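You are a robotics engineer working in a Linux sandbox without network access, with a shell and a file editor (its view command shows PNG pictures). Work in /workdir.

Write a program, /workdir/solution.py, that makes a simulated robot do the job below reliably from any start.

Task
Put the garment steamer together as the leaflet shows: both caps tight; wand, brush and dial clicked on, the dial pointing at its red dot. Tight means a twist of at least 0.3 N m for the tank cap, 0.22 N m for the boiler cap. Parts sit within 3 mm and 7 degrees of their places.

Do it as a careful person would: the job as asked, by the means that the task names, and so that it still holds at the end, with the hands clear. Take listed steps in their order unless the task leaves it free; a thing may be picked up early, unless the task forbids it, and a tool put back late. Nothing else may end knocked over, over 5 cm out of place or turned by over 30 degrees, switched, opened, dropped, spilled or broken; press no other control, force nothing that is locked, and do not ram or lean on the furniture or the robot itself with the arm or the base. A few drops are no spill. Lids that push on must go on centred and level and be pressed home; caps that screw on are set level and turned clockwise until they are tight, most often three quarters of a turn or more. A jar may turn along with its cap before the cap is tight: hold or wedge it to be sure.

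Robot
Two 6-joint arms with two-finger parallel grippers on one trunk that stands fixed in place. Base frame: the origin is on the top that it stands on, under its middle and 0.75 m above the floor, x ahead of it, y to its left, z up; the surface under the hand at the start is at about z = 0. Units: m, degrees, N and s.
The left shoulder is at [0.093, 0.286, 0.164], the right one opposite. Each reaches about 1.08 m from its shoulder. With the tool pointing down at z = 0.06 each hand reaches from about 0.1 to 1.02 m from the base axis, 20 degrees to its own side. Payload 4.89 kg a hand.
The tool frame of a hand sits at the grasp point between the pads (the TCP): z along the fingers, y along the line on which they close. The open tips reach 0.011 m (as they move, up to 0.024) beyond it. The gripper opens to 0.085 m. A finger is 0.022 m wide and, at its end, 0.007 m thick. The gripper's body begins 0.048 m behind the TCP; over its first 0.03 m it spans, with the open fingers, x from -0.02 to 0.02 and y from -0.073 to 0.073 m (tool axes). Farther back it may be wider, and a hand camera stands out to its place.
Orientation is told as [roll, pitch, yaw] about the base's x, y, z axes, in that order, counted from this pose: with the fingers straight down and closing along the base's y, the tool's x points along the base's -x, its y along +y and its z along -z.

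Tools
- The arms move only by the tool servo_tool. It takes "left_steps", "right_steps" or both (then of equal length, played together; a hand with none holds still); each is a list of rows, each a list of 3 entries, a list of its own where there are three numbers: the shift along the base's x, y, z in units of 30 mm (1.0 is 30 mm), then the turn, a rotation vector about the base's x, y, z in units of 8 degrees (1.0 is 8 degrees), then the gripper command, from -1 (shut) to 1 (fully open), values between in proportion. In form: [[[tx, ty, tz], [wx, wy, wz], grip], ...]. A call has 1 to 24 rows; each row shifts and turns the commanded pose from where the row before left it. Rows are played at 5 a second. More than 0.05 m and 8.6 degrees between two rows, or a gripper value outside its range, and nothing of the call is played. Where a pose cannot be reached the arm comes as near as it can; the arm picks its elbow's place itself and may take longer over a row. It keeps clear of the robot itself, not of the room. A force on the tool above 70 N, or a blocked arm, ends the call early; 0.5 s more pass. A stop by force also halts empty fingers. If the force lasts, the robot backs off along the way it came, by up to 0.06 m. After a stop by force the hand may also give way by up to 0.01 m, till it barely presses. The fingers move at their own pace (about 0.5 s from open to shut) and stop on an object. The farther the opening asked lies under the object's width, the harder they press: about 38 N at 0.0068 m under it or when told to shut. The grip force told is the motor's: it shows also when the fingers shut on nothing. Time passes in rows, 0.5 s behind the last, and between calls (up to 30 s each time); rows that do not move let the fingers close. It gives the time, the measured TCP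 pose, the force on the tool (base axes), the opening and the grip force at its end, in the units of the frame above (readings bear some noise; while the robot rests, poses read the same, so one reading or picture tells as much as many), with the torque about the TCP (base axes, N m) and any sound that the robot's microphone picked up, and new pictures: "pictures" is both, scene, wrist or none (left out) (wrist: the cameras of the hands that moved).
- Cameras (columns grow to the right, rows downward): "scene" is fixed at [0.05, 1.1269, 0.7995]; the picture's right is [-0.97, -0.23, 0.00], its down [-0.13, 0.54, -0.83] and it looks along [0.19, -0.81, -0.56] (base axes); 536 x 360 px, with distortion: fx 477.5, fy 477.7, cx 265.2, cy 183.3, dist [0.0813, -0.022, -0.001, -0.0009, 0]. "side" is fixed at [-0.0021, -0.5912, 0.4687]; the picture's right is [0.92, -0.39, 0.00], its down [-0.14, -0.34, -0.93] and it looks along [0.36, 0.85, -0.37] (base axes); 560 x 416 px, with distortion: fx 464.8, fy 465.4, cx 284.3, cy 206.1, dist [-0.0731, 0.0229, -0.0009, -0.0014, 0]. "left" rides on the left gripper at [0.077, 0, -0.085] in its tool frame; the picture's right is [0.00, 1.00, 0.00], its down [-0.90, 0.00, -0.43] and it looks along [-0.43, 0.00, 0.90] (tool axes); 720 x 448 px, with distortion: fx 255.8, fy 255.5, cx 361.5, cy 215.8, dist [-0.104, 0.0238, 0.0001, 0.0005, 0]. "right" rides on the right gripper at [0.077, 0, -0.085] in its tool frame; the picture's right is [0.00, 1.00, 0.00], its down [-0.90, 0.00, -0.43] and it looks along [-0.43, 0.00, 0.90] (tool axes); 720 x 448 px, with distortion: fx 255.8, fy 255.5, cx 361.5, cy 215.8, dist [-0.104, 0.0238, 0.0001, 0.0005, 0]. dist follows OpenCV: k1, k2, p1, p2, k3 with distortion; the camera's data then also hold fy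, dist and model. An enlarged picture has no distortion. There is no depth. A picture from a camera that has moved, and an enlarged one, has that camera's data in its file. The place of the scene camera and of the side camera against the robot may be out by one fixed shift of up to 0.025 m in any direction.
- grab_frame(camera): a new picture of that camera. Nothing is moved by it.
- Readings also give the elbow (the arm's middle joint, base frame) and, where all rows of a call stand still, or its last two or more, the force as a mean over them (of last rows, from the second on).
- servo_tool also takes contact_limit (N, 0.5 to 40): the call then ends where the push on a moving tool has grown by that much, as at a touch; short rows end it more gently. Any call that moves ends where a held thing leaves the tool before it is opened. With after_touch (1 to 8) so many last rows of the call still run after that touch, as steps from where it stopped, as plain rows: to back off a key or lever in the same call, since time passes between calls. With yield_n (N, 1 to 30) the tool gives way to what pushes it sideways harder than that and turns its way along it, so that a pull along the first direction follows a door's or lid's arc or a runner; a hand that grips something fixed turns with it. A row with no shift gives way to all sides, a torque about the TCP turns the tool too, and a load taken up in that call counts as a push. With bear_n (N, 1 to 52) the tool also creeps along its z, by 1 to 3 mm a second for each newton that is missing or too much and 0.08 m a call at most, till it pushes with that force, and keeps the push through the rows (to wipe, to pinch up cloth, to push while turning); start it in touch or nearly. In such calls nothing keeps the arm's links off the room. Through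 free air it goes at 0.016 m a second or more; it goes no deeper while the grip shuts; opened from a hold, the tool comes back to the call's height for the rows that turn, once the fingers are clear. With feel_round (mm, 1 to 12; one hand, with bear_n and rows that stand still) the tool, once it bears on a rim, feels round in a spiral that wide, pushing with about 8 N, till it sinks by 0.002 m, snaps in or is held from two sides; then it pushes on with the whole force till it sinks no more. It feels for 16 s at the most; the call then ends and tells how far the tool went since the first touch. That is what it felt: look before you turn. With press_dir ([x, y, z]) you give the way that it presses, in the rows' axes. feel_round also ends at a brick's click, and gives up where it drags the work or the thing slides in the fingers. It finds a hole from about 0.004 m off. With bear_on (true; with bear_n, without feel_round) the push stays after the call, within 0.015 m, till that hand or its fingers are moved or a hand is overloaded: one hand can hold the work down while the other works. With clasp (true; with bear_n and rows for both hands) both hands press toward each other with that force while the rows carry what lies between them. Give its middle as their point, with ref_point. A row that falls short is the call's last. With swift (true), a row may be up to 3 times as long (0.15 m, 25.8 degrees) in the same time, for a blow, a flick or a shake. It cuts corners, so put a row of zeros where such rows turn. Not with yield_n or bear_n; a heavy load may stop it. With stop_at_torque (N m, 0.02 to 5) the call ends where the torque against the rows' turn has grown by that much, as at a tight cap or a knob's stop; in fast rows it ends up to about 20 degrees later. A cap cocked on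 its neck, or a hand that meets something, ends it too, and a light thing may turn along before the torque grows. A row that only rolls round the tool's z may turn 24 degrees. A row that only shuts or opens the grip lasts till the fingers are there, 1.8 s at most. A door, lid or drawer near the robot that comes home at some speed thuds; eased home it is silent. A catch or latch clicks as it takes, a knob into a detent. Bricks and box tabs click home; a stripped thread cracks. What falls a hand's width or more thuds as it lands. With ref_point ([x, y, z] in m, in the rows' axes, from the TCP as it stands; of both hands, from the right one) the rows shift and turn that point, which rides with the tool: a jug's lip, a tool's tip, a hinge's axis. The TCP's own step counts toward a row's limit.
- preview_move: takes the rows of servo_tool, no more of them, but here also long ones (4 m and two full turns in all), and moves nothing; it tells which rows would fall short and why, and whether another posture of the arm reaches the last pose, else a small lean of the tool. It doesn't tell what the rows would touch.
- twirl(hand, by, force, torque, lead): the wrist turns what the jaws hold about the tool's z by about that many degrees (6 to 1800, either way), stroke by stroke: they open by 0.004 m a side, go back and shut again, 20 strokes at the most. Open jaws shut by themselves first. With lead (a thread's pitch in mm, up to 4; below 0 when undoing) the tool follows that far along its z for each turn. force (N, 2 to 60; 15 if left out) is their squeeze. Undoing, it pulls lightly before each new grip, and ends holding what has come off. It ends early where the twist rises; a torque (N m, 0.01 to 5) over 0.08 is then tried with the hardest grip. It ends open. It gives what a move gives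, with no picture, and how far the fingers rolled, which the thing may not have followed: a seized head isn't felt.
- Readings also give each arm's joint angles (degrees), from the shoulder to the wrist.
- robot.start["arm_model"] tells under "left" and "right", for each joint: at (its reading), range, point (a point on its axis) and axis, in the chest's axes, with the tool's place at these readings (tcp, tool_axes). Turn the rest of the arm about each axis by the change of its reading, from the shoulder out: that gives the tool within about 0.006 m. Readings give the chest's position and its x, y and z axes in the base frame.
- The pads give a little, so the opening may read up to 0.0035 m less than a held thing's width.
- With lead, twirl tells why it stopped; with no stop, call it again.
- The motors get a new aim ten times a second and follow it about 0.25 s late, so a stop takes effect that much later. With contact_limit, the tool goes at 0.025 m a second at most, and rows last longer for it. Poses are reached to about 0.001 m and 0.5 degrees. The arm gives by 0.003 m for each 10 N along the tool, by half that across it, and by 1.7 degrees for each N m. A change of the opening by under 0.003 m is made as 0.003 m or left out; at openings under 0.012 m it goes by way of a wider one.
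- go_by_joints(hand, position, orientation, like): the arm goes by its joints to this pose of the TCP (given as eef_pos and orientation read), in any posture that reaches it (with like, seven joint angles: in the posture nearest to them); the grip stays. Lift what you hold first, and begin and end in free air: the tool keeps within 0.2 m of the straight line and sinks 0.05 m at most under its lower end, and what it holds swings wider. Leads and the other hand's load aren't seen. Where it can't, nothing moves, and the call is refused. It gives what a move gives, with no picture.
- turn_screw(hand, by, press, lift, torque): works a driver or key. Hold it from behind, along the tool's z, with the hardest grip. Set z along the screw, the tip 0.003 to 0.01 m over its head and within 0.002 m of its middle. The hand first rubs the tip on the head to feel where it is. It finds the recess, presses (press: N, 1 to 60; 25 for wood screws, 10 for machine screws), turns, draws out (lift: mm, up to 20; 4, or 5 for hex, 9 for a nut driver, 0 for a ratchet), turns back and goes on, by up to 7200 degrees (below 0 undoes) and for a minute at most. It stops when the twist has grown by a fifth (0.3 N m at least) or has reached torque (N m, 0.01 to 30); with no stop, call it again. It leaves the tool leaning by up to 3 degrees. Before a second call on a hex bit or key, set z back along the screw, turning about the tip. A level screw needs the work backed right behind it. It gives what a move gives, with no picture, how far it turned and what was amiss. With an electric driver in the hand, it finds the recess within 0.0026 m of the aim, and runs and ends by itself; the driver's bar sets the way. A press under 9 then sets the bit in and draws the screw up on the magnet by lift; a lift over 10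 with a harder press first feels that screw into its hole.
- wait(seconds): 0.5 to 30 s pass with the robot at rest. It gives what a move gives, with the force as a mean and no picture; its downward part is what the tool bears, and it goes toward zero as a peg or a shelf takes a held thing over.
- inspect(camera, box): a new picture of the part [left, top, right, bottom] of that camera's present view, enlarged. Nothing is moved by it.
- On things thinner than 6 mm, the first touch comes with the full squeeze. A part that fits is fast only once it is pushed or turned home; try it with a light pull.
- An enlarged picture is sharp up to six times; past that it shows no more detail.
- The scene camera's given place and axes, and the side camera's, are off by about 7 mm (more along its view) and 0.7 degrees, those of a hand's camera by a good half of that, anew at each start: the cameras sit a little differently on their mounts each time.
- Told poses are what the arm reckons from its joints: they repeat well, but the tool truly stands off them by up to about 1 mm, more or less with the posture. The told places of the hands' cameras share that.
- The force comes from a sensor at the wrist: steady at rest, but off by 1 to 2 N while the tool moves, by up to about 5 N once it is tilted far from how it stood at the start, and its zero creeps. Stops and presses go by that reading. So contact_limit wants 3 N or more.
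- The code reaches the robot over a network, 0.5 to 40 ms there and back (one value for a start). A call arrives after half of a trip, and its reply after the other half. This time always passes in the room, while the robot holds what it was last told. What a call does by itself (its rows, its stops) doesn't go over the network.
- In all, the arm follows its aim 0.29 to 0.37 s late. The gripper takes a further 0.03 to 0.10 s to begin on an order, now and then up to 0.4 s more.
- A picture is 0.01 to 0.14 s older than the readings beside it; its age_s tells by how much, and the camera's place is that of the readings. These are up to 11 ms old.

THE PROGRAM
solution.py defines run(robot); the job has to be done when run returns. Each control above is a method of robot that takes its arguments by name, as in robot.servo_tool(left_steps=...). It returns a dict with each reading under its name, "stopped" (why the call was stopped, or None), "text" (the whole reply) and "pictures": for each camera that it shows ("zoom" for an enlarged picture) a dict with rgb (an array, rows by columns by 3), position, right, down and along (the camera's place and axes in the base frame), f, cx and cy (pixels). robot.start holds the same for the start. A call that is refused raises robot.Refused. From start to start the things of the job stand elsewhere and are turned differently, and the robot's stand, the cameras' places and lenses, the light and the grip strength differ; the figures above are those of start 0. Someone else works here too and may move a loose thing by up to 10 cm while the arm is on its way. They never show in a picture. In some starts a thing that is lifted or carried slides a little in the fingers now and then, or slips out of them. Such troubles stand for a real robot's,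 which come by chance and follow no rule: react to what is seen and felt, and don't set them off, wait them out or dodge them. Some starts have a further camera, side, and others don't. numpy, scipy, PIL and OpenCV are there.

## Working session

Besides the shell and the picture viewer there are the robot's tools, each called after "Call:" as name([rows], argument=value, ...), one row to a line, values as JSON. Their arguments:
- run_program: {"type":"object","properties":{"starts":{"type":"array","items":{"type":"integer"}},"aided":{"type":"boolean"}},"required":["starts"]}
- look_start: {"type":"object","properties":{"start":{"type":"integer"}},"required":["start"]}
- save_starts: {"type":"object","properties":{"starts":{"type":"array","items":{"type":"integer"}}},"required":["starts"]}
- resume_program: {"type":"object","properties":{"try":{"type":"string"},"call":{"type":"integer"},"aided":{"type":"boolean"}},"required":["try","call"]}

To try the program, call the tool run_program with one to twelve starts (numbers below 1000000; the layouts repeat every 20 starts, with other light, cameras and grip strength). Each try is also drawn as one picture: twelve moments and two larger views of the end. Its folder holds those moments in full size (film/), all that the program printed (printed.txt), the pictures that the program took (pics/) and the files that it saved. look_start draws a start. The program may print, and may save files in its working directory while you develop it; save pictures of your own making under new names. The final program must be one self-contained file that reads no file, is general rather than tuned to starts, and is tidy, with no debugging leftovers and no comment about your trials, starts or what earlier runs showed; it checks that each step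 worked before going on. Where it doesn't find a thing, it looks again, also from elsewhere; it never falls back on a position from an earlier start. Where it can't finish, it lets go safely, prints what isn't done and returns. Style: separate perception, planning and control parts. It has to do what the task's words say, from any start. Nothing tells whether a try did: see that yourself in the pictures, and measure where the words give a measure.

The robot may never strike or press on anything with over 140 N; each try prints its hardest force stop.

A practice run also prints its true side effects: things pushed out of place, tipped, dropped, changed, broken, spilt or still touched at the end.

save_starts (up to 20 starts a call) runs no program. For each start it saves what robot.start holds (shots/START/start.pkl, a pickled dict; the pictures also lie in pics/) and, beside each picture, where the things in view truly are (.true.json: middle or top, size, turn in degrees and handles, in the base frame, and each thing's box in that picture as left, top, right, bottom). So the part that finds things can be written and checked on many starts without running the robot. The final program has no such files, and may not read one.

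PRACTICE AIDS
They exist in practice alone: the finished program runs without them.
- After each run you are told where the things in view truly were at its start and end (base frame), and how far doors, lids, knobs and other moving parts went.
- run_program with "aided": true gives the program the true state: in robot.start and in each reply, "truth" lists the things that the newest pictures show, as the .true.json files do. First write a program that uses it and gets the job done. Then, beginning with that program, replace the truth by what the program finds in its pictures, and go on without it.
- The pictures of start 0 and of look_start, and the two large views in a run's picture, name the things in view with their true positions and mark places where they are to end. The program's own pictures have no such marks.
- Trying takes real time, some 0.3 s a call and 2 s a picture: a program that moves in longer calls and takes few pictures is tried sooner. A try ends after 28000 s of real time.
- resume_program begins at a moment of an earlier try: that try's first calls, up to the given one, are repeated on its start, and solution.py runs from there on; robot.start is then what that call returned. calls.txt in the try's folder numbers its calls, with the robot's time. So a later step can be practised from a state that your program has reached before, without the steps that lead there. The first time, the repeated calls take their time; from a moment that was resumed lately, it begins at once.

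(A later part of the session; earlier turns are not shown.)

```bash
        self.release(self.scene.seat(part))
        return tight

    def click_on(self, part):
        """Pushes the held part home, with the shut fingers if need be; tells whether it clicked."""
        load, arm = self.scene.load, self.arm
        turned = heading((inv(self.scene.seat(part)) @ arm.pose @ load.pose)[:, 0])
        if part.round and abs(turned) > 2:
            arm.move(arm.aim @ turn(z=turned), 2 * MM)
        if not arm.clicked:
            arm.probe(raised(arm.aim, -14 * MM), 17, 2 * MM)
        self.release(self.scene.seat(part))
        if not arm.clicked:
            above = arm.aim
            arm.set_opening(0)
            arm.probe(raised(above, -25 * MM), 30, 2 * MM)
            arm.move(above, 10 * MM)
            arm.set_opening(part.grip.open_gap)
        return arm.clicked

    def install(self, part):
        """Fits one part and checks it by sight; raises Trouble if this attempt fails."""
        scene = self.scene
        for _ in range(4):
            if not scene.load:
                self.take(part)
            if scene.load.rest is None:
                break
            self.set_down()
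        else:
            raise Trouble("it does not stay upright")
        fresh = not scene.engaged(part, self.arm.pose @ scene.load.pose)
        if fresh:
            self.insert(part)
        if part.twist:
            fast = self.screw_on(part, fresh)
        elif part.clicks:
            fast = self.click_on(part)
        else:
            fast = True
            self.release(scene.seat(part))
        view = self.view(np.r_[self.site(part), part.shape.box(scene.poses[part], 10 * MM)])
        if scene.confirm(part.host, [view]):
            scene.poses[part] = scene.seat(part)
        if not scene.confirm(part, [view]):
            raise Trouble("it is not seen in its place")
        if not (fast and scene.seated(part)):
            raise Trouble("it is not home")
        scene.fitted.append(part)
        self.arm.clicked = False

'''+s[d:]
s=s.replace('self.scene.find_parts(views)','self.scene.find_parts(views, wanted)').replace('ATTEMPTS = 3','ATTEMPTS = 6')
s=s.replace('''                self.back_off()
''','''                with contextlib.suppress(Trouble):
                    self.back_off()
''')
s=s[:s.index('def run(robot):')]+'''    def withdraw(self):
        """Leaves the hand empty and clear of the things."""
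        with contextlib.suppress(Trouble):
            if self.scene.load:
                self.scene.load.rest = np.eye(4) if self.scene.load.rest is None else self.scene.load.rest
                self.set_down()
        with contextlib.suppress(Trouble):
            if self.scene.load:
                self.arm.probe(raised(self.arm.aim, -self.arm.aim[2, 3]), 4)
                self.release(self.arm.pose @ self.scene.load.pose)
            self.arm.lift(0.05)


def run(robot):
    job = Job(robot)
    try:
        job.run()
    except Trouble as trouble:
        print(f"Stopped: {trouble}")
    job.withdraw()
    left = [part.name for part in STEPS if part not in job.scene.fitted]
    print(f"Not done: {', '.join(left)}" if left else "The steamer is put together.")
'''
s=s.replace('''            print(f"{part.name}: fitted")


    def withdraw''','''            print(f"{part.name}: fitted")

    def withdraw''')
open('f_job.py','w').write(s)
sub('a_model.py','import copy\n','import contextlib\nimport copy\n')
sub('c_scene.py','''    def misfit(''','''    def lose_load(self):
        self.forget(self.load.part)
        self.load = None

    def misfit(''')
# debug wrapper
s=open('../dbg.py').read()
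a=s.index('def _load('); b=s.index('def _parts(')
s=s[:a]+'''def _load(s, r, before, load, view, gap):
    p = s.load.part; tool = view.hand[0][1]; T = tool @ np.diag([1, min(1, gap / (s.load.grip.width * MM)) if s.load.grip.soft else 1, 1, 1]) @ s.load.pose
    b = copy.copy(view); b.hand = view.hand[:1]
    n = _overlay('held ' + p.name, p.shape, T, b, []); e = s.load.pose @ inv(load)
    _log('load', p.name, round(float(agreement(p.shape, T, [b], [])), 2), 'moved', np.round((s.load.pose - load)[:3, 3] * 1e3, 1).tolist(), 'rot', rotation_vector(e).round(1).tolist(), 'depth %.1f' % (s.load.depth * 1e3), _d(tool @ s.load.pose), 'o%d' % n, _true(p))
'''+s[b:]
s=s.replace("'confirm_load'","'measure_load'")
open('../dbg.py','w').write(s)
EOF
cd ..; ./build.sh; python3 - <<'EOF'
exec(open('/workdir/work/clean.py').read())
import pickle,time
s=pickle.load(open('/workdir/shots/0/start.pkl','rb'))
for part in STEPS:
    S=Scene();P=Planner(S,Wrist(s,'right'))
    S.poses[BASE]=shift(.32,.087)@turn(z=159); S.origins={RING:shift(.219,-.068,.004),BOILER_CAP:shift(.287,-.051,.004),WAND:shift(.427,-.07,.005),TRAP:shift(.245,.328,.004)}
    S.fitted=list(STEPS[:STEPS.index(part)]); S.put(BASE,S.poses[BASE])
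    for k,rest in enumerate(part.rests):
        out=[];t=time.time()
        for yaw in (0,100,200,290):
            T=S.poses[part]=shift(.3,.26,0)@turn(z=yaw)@rest
            try:
                h=P.hold(part,shift(.3,0,.2)@DOWN)
                out.append('std' if h.rest is None else 'w%.0f d%.0f lean%.0f/%.0f->%.0f'%(h.grip.width,h.depth*1e3,180-tilt(h.tool_at(T)),180-tilt(h.tool_at(h.rest)),tilt(h.rest)))
            except Trouble as e: out.append('NO')
        print(part.name,k,'%.0f'%tilt(rest),out,'%.1fs'%((time.time()-t)/4))
EOF
```

```text
1552 work/clean.py
limescale trap 0 0 ['std', 'std', 'std', 'std'] 0.1s
limescale trap 1 180 ['NO', 'NO', 'NO', 'NO'] 0.1s
limescale trap 2 83 ['NO', 'w17 d33 lean38/45->0', 'w17 d33 lean38/45->0', 'w17 d33 lean38/45->0'] 0.2s
limescale trap 3 83 ['NO', 'w17 d33 lean38/45->0', 'w17 d33 lean38/45->0', 'w17 d33 lean38/45->0'] 0.2s
seal ring 0 0 ['std', 'std', 'std', 'std'] 0.1s
boiler cap 0 0 ['std', 'std', 'std', 'std'] 0.1s
boiler cap 1 180 ['w42 d39 lean45/45->90', 'w42 d39 lean45/45->90', 'w42 d39 lean45/45->90', 'w42 d39 lean45/45->90'] 0.7s
boiler cap 2 90 ['w42 d39 lean45/45->180', 'w42 d38 lean45/45->0', 'w42 d38 lean45/45->0', 'w42 d38 lean45/45->0'] 0.3s
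boiler cap 3 90 ['w42 d39 lean45/45->180', 'w42 d38 lean45/45->0', 'w42 d38 lean45/45->0', 'w42 d38 lean45/45->0'] 0.3s
dial 0 0 ['std', 'std', 'std', 'std'] 0.3s
dial 1 180 ['w30 d14 lean45/45->90', 'w30 d14 lean45/45->90', 'w30 d14 lean45/45->90', 'w30 d14 lean45/45->90'] 0.8s
dial 2 90 ['w30 d18 lean45/45->180', 'w30 d18 lean45/45->0', 'w30 d18 lean45/45->0', 'w30 d18 lean45/45->0'] 0.4s
dial 3 90 ['w30 d18 lean45/45->180', 'w30 d17 lean45/45->0', 'w30 d17 lean45/45->0', 'w30 d17 lean45/45->0'] 0.4s
water tank 0 0 ['std', 'std', 'std', 'std'] 0.0s
water tank 1 180 ['w56 d67 lean45/45->90', 'w56 d67 lean45/45->90', 'w56 d67 lean45/45->90', 'w56 d67 lean45/45->90'] 0.3s
water tank 2 90 ['NO', 'NO', 'w70 d38 lean45/45->90', 'NO'] 0.1s
water tank 3 90 ['w70 d38 lean45/45->90', 'w56 d62 lean45/45->0', 'w70 d38 lean45/45->90', 'w70 d38 lean45/45->90'] 0.4s
water tank 4 90 ['NO', 'NO', 'w70 d38 lean45/45->90', 'NO'] 0.1s
water tank 5 90 ['w70 d38 lean45/45->90', 'w56 d62 lean45/45->0', 'w70 d38 lean45/45->90', 'w70 d38 lean45/45->90'] 0.4s
filter 0 0 ['std', 'std', 'std', 'std'] 0.2s
filter 1 180 ['w24 d35 lean45/49->86', 'w24 d35 lean45/49->86', 'w24 d35 lean45/50->85', 'w24 d35 lean45/50->85'] 0.8s
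filter 2 85 ['w24 d31 lean50/45->180', 'w24 d42 lean40/45->0', 'w24 d42 lean40/45->0', 'w24 d31 lean50/45->180'] 0.4s
filter 3 86 ['w24 d31 lean49/45->180', 'w24 d42 lean41/45->0', 'w24 d42 lean41/45->0', 'w24 d31 lean49/45->180'] 0.4s
tank cap 0 0 ['std', 'std', 'std', 'std'] 0.2s
tank cap 1 180 ['w46 d35 lean45/45->90', 'w46 d35 lean45/45->90', 'w46 d35 lean45/45->90', 'w46 d35 lean45/45->90'] 1.0s
tank cap 2 90 ['w46 d39 lean45/45->180', 'w46 d38 lean45/45->0', 'w46 d38 lean45/45->0', 'w46 d39 lean45/45->180'] 0.4s
tank cap 3 90 ['w46 d39 lean45/45->180', 'w46 d38 lean45/45->0', 'w46 d38 lean45/45->0', 'w46 d39 lean45/45->180'] 0.4s
wand 0 0 ['std', 'std', 'std', 'std'] 0.0s
wand 1 180 ['w28 d42 lean45/47->88', 'w28 d42 lean45/47->88', 'w28 d42 lean45/47->88', 'w28 d42 lean45/47->88'] 0.4s
wand 2 73 ['NO', 'w32 d58 lean28/45->0', 'w32 d58 lean28/45->0', 'NO'] 0.2s
wand 3 88 ['NO', 'NO', 'NO', 'w28 d38 lean47/45->180'] 0.1s
wand 4 73 ['NO', 'w32 d58 lean28/45->0', 'w32 d58 lean28/45->0', 'NO'] 0.2s
wand 5 88 ['NO', 'NO', 'NO', 'w28 d38 lean47/45->180'] 0.1s
brush 0 0 ['std', 'std', 'std', 'std'] 0.0s
brush 1 180 ['NO', 'w48 d23 lean45/45->90', 'NO', 'w48 d23 lean45/45->90'] 0.3s
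brush 2 90 ['w17 d32 lean45/45->90', 'w48 d27 lean45/45->0', 'w17 d54 lean45/45->90', 'w48 d27 lean45/45->180'] 0.6s
brush 3 90 ['w17 d43 lean45/45->90', 'NO', 'w17 d43 lean45/45->90', 'NO'] 0.3s
brush 4 90 ['w17 d33 lean45/45->90', 'w48 d27 lean45/45->0', 'w17 d39 lean45/45->90', 'w48 d27 lean45/45->180'] 0.6s
brush 5 90 ['w17 d58 lean45/45->90', 'NO', 'w17 d58 lean45/45->90', 'NO'] 0.3s
```

```bash
cd /workdir; ls; ls work work/src; wc -l work/src/*; cat work/build.sh; cat work/dbg.py
```

```text
pics
runs
shots
solution.py
start0
work
work:
basefit.pk
build.sh
cal0.py
clean.py
dbg.py
dims.py
dims2.py
e1.py
e2.py
e3.py
e4.py
e5.py
e6.py
e7.py
e8.py
exp_head.py
geo.py
lay.py
lg.sh
lib0.py
lib1.py
m.png
m0.npy
m2.png
mock.py
mont.py
rect.py
src
src_v1
src_v2
t1.py
t2.py
t3.py
t4.py
t5.py
t6.py
t7.py

work/src:
a_model.py
b_product.py
c_percept.py
c_scene.py
c_search.py
d_plan.py
e_control.py
f_job.py
  193 work/src/a_model.py
  217 work/src/b_product.py
  179 work/src/c_percept.py
  156 work/src/c_scene.py
  133 work/src/c_search.py
  237 work/src/d_plan.py
  112 work/src/e_control.py
  325 work/src/f_job.py
 1552 total
#!/bin/bash
cd /workdir/work/src
cat a_model.py b_product.py c_percept.py c_search.py c_scene.py d_plan.py e_control.py f_job.py > ../clean.py
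if [ "$1" = clean ]; then cp ../clean.py /workdir/solution.py; else cat ../clean.py ../dbg.py > /workdir/solution.py; fi
cd /workdir; python3 -m py_compile solution.py && wc -l work/clean.py; rm -rf __pycache__


# ---- practice-only logging ----
import pickle as _pk, time as _time, traceback as _tb
_LOG = open("log.txt", "w", buffering=1)
_S = dict(t=0, truth={}, n=0, calls=0)
_NAME = {'base': 'steamer base', 'dial': 'steam dial', 'filter': 'filter cartridge', 'wand': 'steam wand', 'brush': 'fabric brush'}
def _log(*a): print("%6.1f #%d" % (_S['t'], _S['calls']), *a, file=_LOG)
def _d(T): return '(%.1f %.1f %.1f yaw %.1f tilt %.1f)' % (*(T[:3, 3] * 1e3), heading(T[:, 0]), angle_between(T[:3, 2], UP))
def _true(th):
    t = _S['truth'].get(_NAME.get(th.name, th.name))
    return '' if not t else 'TRUE %s yaw %s tilt %s z %s' % (t['centre'], t['yaw'], t['tilt'], t['foot_top_z'])
class _Proxy:
    def __init__(s, r): s._r = r; s.start = r.start; s.Refused = r.Refused
    def __getattr__(s, name):
        def call(**kw):
            r = getattr(s._r, name)(**kw); _S['calls'] += 1
            _S['t'] = r.get('t', _S['t'])
            if 'truth' in r and name == 'inspect': _S['truth'] = {t['name']: t for t in r['truth']}
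            if name in ('servo_tool', 'twirl') and 'left_steps' not in kw:
                extra = ' | '.join(l[:110] for l in r['text'].split('\n') if l and not l.startswith(('left_', 'right_', 'chest', 't:', 'right joints', 'truth')))
                opt = {k: v for k, v in kw.items() if k != 'right_steps'}
                _log('    .', name[:5], len(kw.get('right_steps', [])), opt or '', np.round(np.array(r['right_eef_pos']) * 1e3, 1).tolist(), r['right_orientation'], 'F', r['right_ft_force'], 'Tz', r['right_wrist_torque'][2], 'gap', round(r['right_finger_gap'] * 1e3, 1), r['right_gripper_force'], extra)
            return r
        return call
def _overlay(name, shape, T, v, others):
    im = v.rgb[:, :, ::-1].copy(); m = EdgeMatch(v, shape, T, others)
    if len(m.points) > 3:
        m.measure(T, 0.35 * MM)
        for u, g in zip(v.pixels(m.world), m.support().max(1)): cv2.circle(im, tuple(np.round(u * 16).astype(int).tolist()), 16, (0, int(255 * g), int(255 * (1 - g))), -1, cv2.LINE_AA, 4)
    _S['n'] += 1; cv2.imwrite('o%03d_%s.jpg' % (_S['n'], name.replace(' ', '_')), im); return _S['n']
def _slim(v):
    return dict(png=cv2.imencode('.jpg', v.rgb, [1, 97])[1], pose=v.pose, focal=v.focal, centre=v.centre, tool=v.hand[0][1], gap=_S['job'].arm.gap)
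def _wrap(cls, name, after):
    f = getattr(cls, name)
    def g(self, *a, **k):
        before = dict(self.poses) if cls is Scene else None
        load = self.load.pose if cls is Scene and self.load else None
        r = f(self, *a, **k); after(self, r, before, load, *a); return r
    setattr(cls, name, g)
def _confirm(s, r, before, load, th, views, *a):
    _pk.dump(dict(views=[_slim(v) for v in views], poses={t.name: T for t, T in before.items()}, fitted=[t.name for t in s.fitted]), open('c%03d.pkl' % (_S['n'] + 1), 'wb'))
    T = s.poses[th]; n = _overlay(th.name, th.shape, T, views[-1], s.bodies(th))
    _log('confirm', th.name, r, _d(T), [round(float(agreement(th.shape, T, [v], s.bodies(th))), 2) for v in views], 'o%d' % n, _true(th), np.round(s.misfit(th, T), 1).tolist() if th.host in s.poses and s.misfit(th, T)[0] < 10 else '')
def _load(s, r, before, load, view, gap):
    p = s.load.part; tool = view.hand[0][1]; T = tool @ np.diag([1, min(1, gap / (s.load.grip.width * MM)) if s.load.grip.soft else 1, 1, 1]) @ s.load.pose
    b = copy.copy(view); b.hand = view.hand[:1]
    n = _overlay('held ' + p.name, p.shape, T, b, []); e = s.load.pose @ inv(load)
    _log('load', p.name, round(float(agreement(p.shape, T, [b], [])), 2), 'moved', np.round((s.load.pose - load)[:3, 3] * 1e3, 1).tolist(), 'rot', rotation_vector(e).round(1).tolist(), 'depth %.1f' % (s.load.depth * 1e3), _d(tool @ s.load.pose), 'o%d' % n, _true(p))
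def _parts(s, r, before, load, views, *a):
    _S['n'] += 1; _pk.dump(dict(views=[_slim(v) for v in views], poses={t.name: T for t, T in before.items()}, fitted=[t.name for t in s.fitted]), open('survey%03d.pkl' % _S['n'], 'wb'))
    _log('survey', _S['n'], 'missing:', [p.name for p in STEPS if p not in s.poses])
    for p in STEPS:
        if p in s.poses and s.poses[p] is not before.get(p): _log('  found', p.name, _d(s.poses[p]), round(float(s._judge(p, s.poses[p], views)[0]), 2))
_wrap(Scene, 'confirm', _confirm); _wrap(Scene, 'measure_load', _load); _wrap(Scene, 'find_parts', _parts)
_wrap(Scene, 'calibrate', lambda s, r, *a: _log('calibrate', _d(s.poses[BASE]), None if r is None else ((r[:3, 3] * 1e3).round(1).tolist(), Rotation.from_matrix(r[:3, :3]).as_rotvec(degrees=True).round(2).tolist())))
_wrap(Scene, 'find_base', lambda s, r, *a: _log('find_base', r, _d(s.poses[BASE]) if r else ''))
_wrap(Scene, 'face', lambda s, r, b, l, p, v: _log('face', p.name, p in s.faced, _d(s.poses[p]), round(float(mark_contrast(p, s.poses[p], v, s.bodies(p))), 2)))
_measure = measure; _S['m'] = []
def measure(*a, **k):
    r = _measure(*a, **k); _S['m'] = _S['m'][-8:] + [r]; return r
_init = Job.__init__
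def _job_init(self, robot): _init(self, robot); _S['job'] = self
Job.__init__ = _job_init
_print = print
def print(*a, **k):
    if 'file' in k: return _print(*a, **k)
    _log('>>>', *a)
    if not str(a[0]).endswith(': fitted'): _print('%.0fs #%d' % (_S['t'], _S['calls']), *a)
_run = run
def run(robot):
    try: _run(_Proxy(robot))
    except Exception: _log(_tb.format_exc()); raise
```

```bash
cd /workdir/work/src; cat a_model.py b_product.py
```

```text
"""Puts the garment steamer together in the order of its leaflet.

The right arm does the work and sees with its hand camera; the left arm is swung out of the way.
Sections: geometry, the product, perception, planning, control, the job.
Lengths are in metres and angles in degrees; the sizes of parts are written in millimetres.
"""
import collections
import contextlib
import copy
import dataclasses
import functools
import itertools
import math

import cv2
import numpy as np
from scipy.ndimage import gaussian_filter, maximum_filter
from scipy.spatial.transform import Rotation

# ------------------------------------------------------------------------------------------------
# Geometry
# ------------------------------------------------------------------------------------------------

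MM = 1e-3
UP = np.array([0.0, 0.0, 1.0])
inv = np.linalg.inv


def shift(x=0.0, y=0.0, z=0.0):
    T = np.eye(4)
    T[:3, 3] = x, y, z
    return T


def turn(x=0.0, y=0.0, z=0.0):
    """The rotation about the origin by a rotation vector."""
    T = np.eye(4)
    T[:3, :3] = Rotation.from_rotvec([x, y, z], degrees=True).as_matrix()
    return T


def raised(T, height):
    return shift(z=height) @ T


def apply(T, points):
    return points @ T[:3, :3].T + T[:3, 3]


def unit(v):
    return v / np.maximum(np.linalg.norm(v, axis=-1, keepdims=True), 1e-12)


def heading(v):
    return math.degrees(math.atan2(v[1], v[0]))


def wrap(angle):
    return (angle + 180) % 360 - 180


def angle_between(a, b):
    return math.degrees(math.acos(np.clip(unit(a) @ unit(b), -1, 1)))


def tilt(T):
    """How far a frame's z leans from straight up."""
    return angle_between(T[:3, 2], UP)


def rotation_vector(T):
    return Rotation.from_matrix(T[:3, :3]).as_rotvec(degrees=True)


class Solid:
    """An upright block: round if `half` is a radius, rectangular if it is two half sizes.

    `foot` is its half size at the bottom if it tapers, `bore` that of a hole from the top, and
    `hollow` the half size and depth of one from below. `bevel` and `lead` are the chamfers of the top's
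    outer and inner edge. A block that is not `sharp` hides and obstructs, but has no edges to measure.
    """

    def __init__(self, half, z, colour=None, at=(0, 0), foot=None, bore=None, hollow=None, bevel=0.0, lead=0.0,
                 sharp=True):
        self.half = np.atleast_1d(half) * MM
        self.foot = self.half if foot is None else np.atleast_1d(foot) * MM
        self.bore = None if bore is None else np.atleast_1d(bore) * MM
        self.hollow = None if hollow is None else (np.atleast_1d(hollow[0]) * MM, (z[0] + hollow[1]) * MM)
        self.round = len(self.half) == 1
        self.low, self.high = z[0] * MM, z[1] * MM
        self.at = np.array(at) * MM
        self.bevel, self.lead = bevel * MM, lead * MM
        self.colour, self.sharp = colour, sharp

    def _half_at(self, z):
        if self.foot is self.half:
            return self.half
        share = np.clip((np.asarray(z) - self.low) / (self.high - self.low), 0, 1)
        return self.foot + share[..., None] * (self.half - self.foot)

    def _beyond(self, xy, half):
        if self.round:
            return np.hypot(xy[..., 0], xy[..., 1]) - half[..., 0]
        return np.maximum(np.abs(xy[..., 0]) - half[..., 0], np.abs(xy[..., 1]) - half[..., 1])

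    def distance(self, points):
        """How far the points lie outside the block at least; negative inside."""
        xy, z = points[..., :2] - self.at, points[..., 2]
        wall = self._beyond(xy, self._half_at(z)) + np.clip(z - self.high + self.bevel, 0, self.bevel)
        outside = np.maximum(wall, np.maximum(self.low - z, z - self.high))
        if self.bore is not None:
            chamfer = np.clip(z - self.high + self.lead, 0, self.lead)
            outside = np.maximum(outside, chamfer - self._beyond(xy, self.bore))
        if self.hollow:
            outside = np.maximum(outside, np.minimum(-self._beyond(xy, self.hollow[0]), self.hollow[1] - z))
        return outside

    def _loop(self, half, z, spacing, extent=1.0):
        """Points and tangents along a level outline; `extent` under 1 leaves out the corners."""
        if self.round:
            count = int(np.clip(2 * np.pi * half[0] / spacing, 12, 72))
            a = np.arange(count) * 2 * np.pi / count
            xy, along = half * np.c_[np.cos(a), np.sin(a)], np.c_[-np.sin(a), np.cos(a)]
        else:
            sx, sy = (np.linspace(-extent, extent, int(np.clip(2 * h / spacing + 1.5, 3, 20))) for h in half)
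            xy = half * np.concatenate([np.c_[sx, 0 * sx + side] for side in (-1, 1)]
                                       + [np.c_[0 * sy + side, sy] for side in (-1, 1)])
            along = np.repeat(np.eye(2), [2 * len(sx), 2 * len(sy)], axis=0)
        return np.c_[self.at + xy, np.full(len(xy), z)], np.c_[along, np.zeros(len(xy))]

    def edges(self, eye, spacing):
        """Points and tangents of the creases, and of the outline as seen from `eye`."""
        loops = [(self.half, self.high - self.bevel)]
        if self.high > self.low:
            loops.append((self.foot, self.low))
        if self.bevel:
            loops.append((self.half - self.bevel, self.high))
        if self.bore is not None:
            loops += [(self.bore, self.high - self.lead), (self.bore, self.low)]
        if self.lead:
            loops.append((self.bore + self.lead, self.high))
        if self.hollow:
            loops += [(self.hollow[0], self.low), self.hollow]
        lines = [self._loop(half, z, spacing, 0.85) for half, z in loops]
        if self.round:
            towards = eye[:2] - self.at
            middle = math.atan2(towards[1], towards[0])
            aside = math.acos(min(1.0, self.half[0] / max(np.hypot(*towards), 1e-6)))
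            corners = [(math.cos(middle + s * aside), math.sin(middle + s * aside)) for s in (-1, 1)]
        else:
            corners = itertools.product((-1, 1), repeat=2)
        share = np.linspace(0.12, 0.88, min(int((self.high - self.low) / spacing), 16))[:, None]
        for corner in corners:
            bottom = np.r_[self.at + self.foot * corner, self.low]
            top = np.r_[self.at + self.half * corner, self.high]
            lines.append((bottom + share * (top - bottom), np.tile(unit(top - bottom), (len(share), 1))))
        return lines

    def skin(self, spacing):
        """Points spread over the walls and both ends."""
        heights = np.linspace(self.low, self.high - self.bevel, int((self.high - self.low) / spacing) + 2)
        loops = [(self._half_at(z), z) for z in heights]
        for half, z in ((self.foot, self.low), (self.half, self.high)):
            core = np.zeros_like(half) if self.bore is None else self.bore + self.lead
            count = max(int((half - core).min() / spacing), 1)
            loops += [(core + (half - core) * (k + 0.5) / count, z) for k in range(count)]
        return np.concatenate([self._loop(half, z, spacing)[0] for half, z in loops])


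class Shape:
    """Blocks that form one rigid body."""

    def __init__(self, *solids, spacing=4 * MM):
        self.solids = solids
        skins = [solid.skin(spacing) for solid in solids]
        self.skin = np.concatenate(skins)
        self.paint = np.concatenate([[solid.colour or ""] * len(s) for solid, s in zip(solids, skins)])
        self.low, self.high = self.skin.min(0), self.skin.max(0)
        self.middle = (self.low + self.high) / 2

    def box(self, T, margin):
        """The corners of a box round the body at pose T."""
        return apply(T, np.array(list(itertools.product(*zip(self.low - margin, self.high + margin)))))

    def lowest(self, T):
        return apply(T, self.skin)[:, 2].min()

    def distance(self, points):
        return np.min([solid.distance(points) for solid in self.solids], axis=0)

    def edges(self, eye, spacing=2 * MM):
        lines = [line for solid in self.solids if solid.sharp for line in solid.edges(eye, spacing)]
        return np.concatenate([p for p, _ in lines]), np.concatenate([t for _, t in lines])


# ------------------------------------------------------------------------------------------------
# The product and the hand
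# ------------------------------------------------------------------------------------------------

# Middle hue, half width of the hue and least saturation of each colour.
HUES = {"purple": (272, 22, 0.25), "blue": (216, 12, 0.45), "sky": (198, 12, 0.3),
        "green": (128, 25, 0.35), "red": (10, 14, 0.5)}
SATURATION, BRIGHTNESS = 1, 2
ALL_ROUND = range(0, 360, 15)


@dataclasses.dataclass
class Marks:
    """Spots that tell a thing's front from the `turns` at which it otherwise looks the same.

    They are lower in one channel than the places `beside` them, and face along `normal`.
    """
    spots: list
    beside: list
    normal: tuple
    channel: int
    turns: tuple = (0, 180)


@dataclasses.dataclass
class Grip:
    """A way to hold a part: the fingertips' middle, the width between them, and the hand's turns.

    The fingers close across the part's axis, or along it if `endwise`.
    """
    tips: tuple
    width: float
    turns: tuple = ALL_ROUND
    squeeze: float = 12
    soft: bool = False
    endwise: bool = False

    @property
    def open_gap(self):
        return (self.width + 11) * MM

    @property
    def held_gap(self):
        return (self.width - self.squeeze * self.soft) * MM

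    def frames(self):
        """Frames at the tips in the part's frame, whose y is the line on which the fingers close."""
        return [shift(*np.array(self.tips) * MM) @ turn(z=angle) @ turn(x=90 * self.endwise) for angle in self.turns]


@dataclasses.dataclass(eq=False)
class Thing:
    """A part, and how it goes onto its host.

    It ends at `seat` in the host's frame. It first meets the host `entry` above that, and rests
    `loose` above it until it is clicked on or screwed to `twist` (N m) on a thread of `pitch`.
    It is fitted by its `grip`, from above; by its `pinches` it is turned over if it has fallen.
    """
    name: str
    shape: Shape
    host: "Thing" = None
    seat: tuple = (0, 0, 0)
    entry: float = 0
    loose: float = 0
    grip: Grip = None
    pinches: tuple = ()
    marks: Marks = None
    holder: Shape = None
    clicks: bool = False
    twist: float = 0
    pitch: float = 0

    @property
    def round(self):
        return self.shape.solids[0].round

    @property
    def on_host(self):
        return shift(*np.array(self.seat) * MM)

    def rests(self):
        """The poses in which it can lie on the level z = 0, upright first."""
        def settled(T):
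            return raised(T, -self.shape.lowest(T))

        def on_side(angle):
            leans = [settled(turn(y=90 + lean) @ turn(z=angle)) for lean in range(-18, 19)]
            return min(leans, key=lambda T: apply(T, self.shape.middle)[2])

        fallen = [settled(turn(y=180)), *map(on_side, range(0, 360, 180 if self.round else 90))]
        return [np.eye(4), *fallen] if self.pinches else [np.eye(4)]


def dot(radius, angle, colour=None):
    a = math.radians(angle)
    return Solid(radius, (50.15, 50.15), colour, at=(45 + 20.5 * math.cos(a), -30 + 20.5 * math.sin(a)))


BASE = Thing("base", Shape(
    Solid((100, 55), (0, 50), "white", sharp=False),
    Solid((32.8, 46.8), (50, 64), "purple", at=(-60, 0), bore=(28.8, 42.8), lead=2),
    Solid((14.35, 12.35), (50, 68), "purple", at=(74, 22), bore=(9.4, 7.4), lead=2),
    Solid(15, (50, 72), at=(14, 22), bore=9.7, lead=1.2, bevel=0.4),
    Solid(3, (50, 60), at=(45, -30), bevel=1),
    dot(2.7, 180), dot(0.95, 135), dot(1.4, 90), dot(1.9, 45)))

TRAP = Thing(
    "limescale trap",
    Shape(Solid(8.5, (0, 40), "metal"), Solid(13.5, (40, 43), "metal"), Solid(7, (43, 55), "metal", bevel=1)),
    BASE, seat=(14, 22, 32), entry=40, grip=Grip((0, 0, 45), 14, squeeze=9), pinches=[Grip((0, 0, 13), 17)],
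    holder=Shape(Solid(12.4, (0, 18), bore=9.2)))

RING = Thing(
    "seal ring", Shape(Solid(21, (0, 8), "red", bore=15.8)),
    BASE, seat=(14, 22, 50), entry=37, grip=Grip((0, 0, 1.5), 42, squeeze=17, soft=True))

BOILER_CAP = Thing(
    "boiler cap", Shape(Solid(21, (0, 35), "black", hollow=(17.5, 32), bevel=1.6)),
    BASE, seat=(14, 22, 58), entry=29, loose=6, grip=Grip((0, 0, 15), 42), pinches=[Grip((0, 0, 17.5), 42)],
    twist=0.22, pitch=2)

DIAL = Thing(
    "dial",
    Shape(Solid(15, (0, 16), "purple", hollow=(3.3, 10), bevel=1.3), Solid((7, 1.4), (16.1, 16.1), at=(-7.5, 0))),
    BASE, seat=(45, -30, 51), entry=9, loose=1, grip=Grip((0, 0, 6), 30), pinches=[Grip((0, 0, 8), 30)], clicks=True,
    marks=Marks([(-x, 0, 16) for x in range(3, 13)], [(0, 4, 0), (0, -4, 0)], (0, 0, 1), SATURATION,
                turns=range(0, 360, 4)))

TANK = Thing(
    "water tank",
    Shape(Solid((28, 42), (0, 70), "sky"), Solid(18, (70, 82), "sky", bore=13.2, lead=1, bevel=0.4)),
    BASE, seat=(-60, 0, 50), entry=14, grip=Grip((0, 0, 50), 56, turns=(90, 270)),
    pinches=[Grip((0, 0, 41), 56, turns=(90, 270)),
             *(Grip((0, y, 35), 70, turns=(90, 270), endwise=True) for y in (-33, 33))],
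    marks=Marks([(x, -42, z) for x in range(-6, 7) for z in (27.8, 41, 54.3)], [(0, 0, 4), (0, 0, -4)],
                (0, -1, 0), SATURATION))

FILTER = Thing(
    "filter", Shape(Solid(12, (0, 55)), Solid(16.5, (55, 58), "green"), Solid(7, (58, 70), "green", bevel=1)),
    TANK, seat=(0, 0, 27), entry=55, grip=Grip((0, 0, 60), 14, squeeze=9), pinches=[Grip((0, 0, 24), 24)],
    holder=Shape(Solid(16, (0, 19), bore=12.7)))

TANK_CAP = Thing(
    "tank cap", Shape(Solid(23, (0, 31), "blue", hollow=(19.5, 28), bevel=1.5)),
    TANK, seat=(0, 0, 71), entry=26, loose=6, grip=Grip((0, 0, 11), 46), pinches=[Grip((0, 0, 15.5), 46)],
    twist=0.3, pitch=3)

WAND = Thing(
    "wand",
    Shape(Solid((40, 15.8), (99, 133.3), "white"), Solid((40, 15.8), (78, 99), foot=(13.5, 15.8), sharp=False),
          Solid(14, (20, 78)), Solid((9, 7), (0, 20), sharp=False)),
    BASE, seat=(74, 22, 50), entry=18, loose=1.4, grip=Grip((0, 0, 110), 32, turns=(0, 180)), clicks=True,
    pinches=[Grip((0, 0, 48), 28, turns=(90, 270)), Grip((0, 0, 108), 32, turns=(0, 180))],
    marks=Marks([(x, -16.5, 107.5) for x in range(-25, 26, 10)] + [(x, -16.5, 95.5) for x in (-10, 0, 10)],
                [(5, 0, 0), (-5, 0, 0)], (0, -1, 0), BRIGHTNESS),
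    holder=Shape(Solid((14, 12), (0, 17), bore=(9.6, 7.6))))

BRUSH = Thing(
    "brush",
    Shape(Solid((43.4, 19.5), (0, 17.3), "purple", hollow=((40.5, 16.5), 13)),
          Solid((39, 4.6), (2, 14), "black", at=(0, -24), sharp=False)),
    WAND, seat=(0, 0, 121), entry=14, loose=1, grip=Grip((0, -4.5, 6), 48, turns=(0, 180)), clicks=True,
    pinches=[Grip((0, -4.5, 8.6), 48, turns=(0, 180)),
             *(Grip((x, 0, 8.6), 17.3, turns=(0, 180), endwise=True) for x in (-34, 34))],
    marks=Marks([(x, -25, 13) for x in range(-34, 35, 2)], [(0, 20, 5)], (0, 0, 1), BRIGHTNESS))

STEPS = (TRAP, RING, BOILER_CAP, DIAL, TANK, FILTER, TANK_CAP, WAND, BRUSH)

FULL_GAP = 85 * MM
DOWN = np.diag([-1.0, 1.0, -1.0, 1.0])  # the tool with its fingers straight down
CAMERA_AT = np.array([77, 0, -85]) * MM
CAMERA_BODY = Shape(Solid((30, 22), (-130, -76), at=(80, 0)), spacing=8 * MM)


def tip_reach(gap):
    """How far the fingertips stand beyond the TCP; their links swing on an arc."""
    return math.sqrt(0.0575 ** 2 - (gap / 2 - 0.0055) ** 2) - 0.033


@functools.lru_cache(None)
def gripper_shape(gap_mm):
    half, tip = gap_mm / 2, tip_reach(gap_mm * MM) / MM
    finger = [(11.3, 0, 7.6, tip - 38, tip), (12, 7, 14, tip - 38, tip - 8), (14, 7, 24, tip - 45, tip - 24),
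              (20, 2, 32, -95, tip - 38)]
    blocks = [Solid((x, (outer - inner) / 2), (back, front), at=(0, side * (half + (inner + outer) / 2)))
              for x, inner, outer, back, front in finger for side in (-1, 1)]
    return Shape(*blocks, Solid((20, 25), (-80, -48)), Solid(42, (-200, -78)), spacing=6 * MM)


def gripper(gap):
    """The gripper's shape in the tool frame at an opening."""
    return gripper_shape(round(gap / MM))


@dataclasses.dataclass
class Hold:
    """A part as it sits in the fingers: `pose` is in the tool frame.

    If it is not to be fitted from this hold, `rest` is the pose in which it is to be put down.
    """
    part: Thing
    grip: Grip
    pose: np.ndarray
    rest: np.ndarray = None

    @property
    def depth(self):
        """How far the fingertips reach past the part's near end."""
        skin = apply(self.pose, self.part.shape.skin)
        return tip_reach(self.grip.held_gap) - skin[np.abs(skin[:, 0]) < 14 * MM, 2].min()

    def tool_at(self, T):
        """The tool's pose when the part is at T."""
        return T @ inv(self.pose)
```

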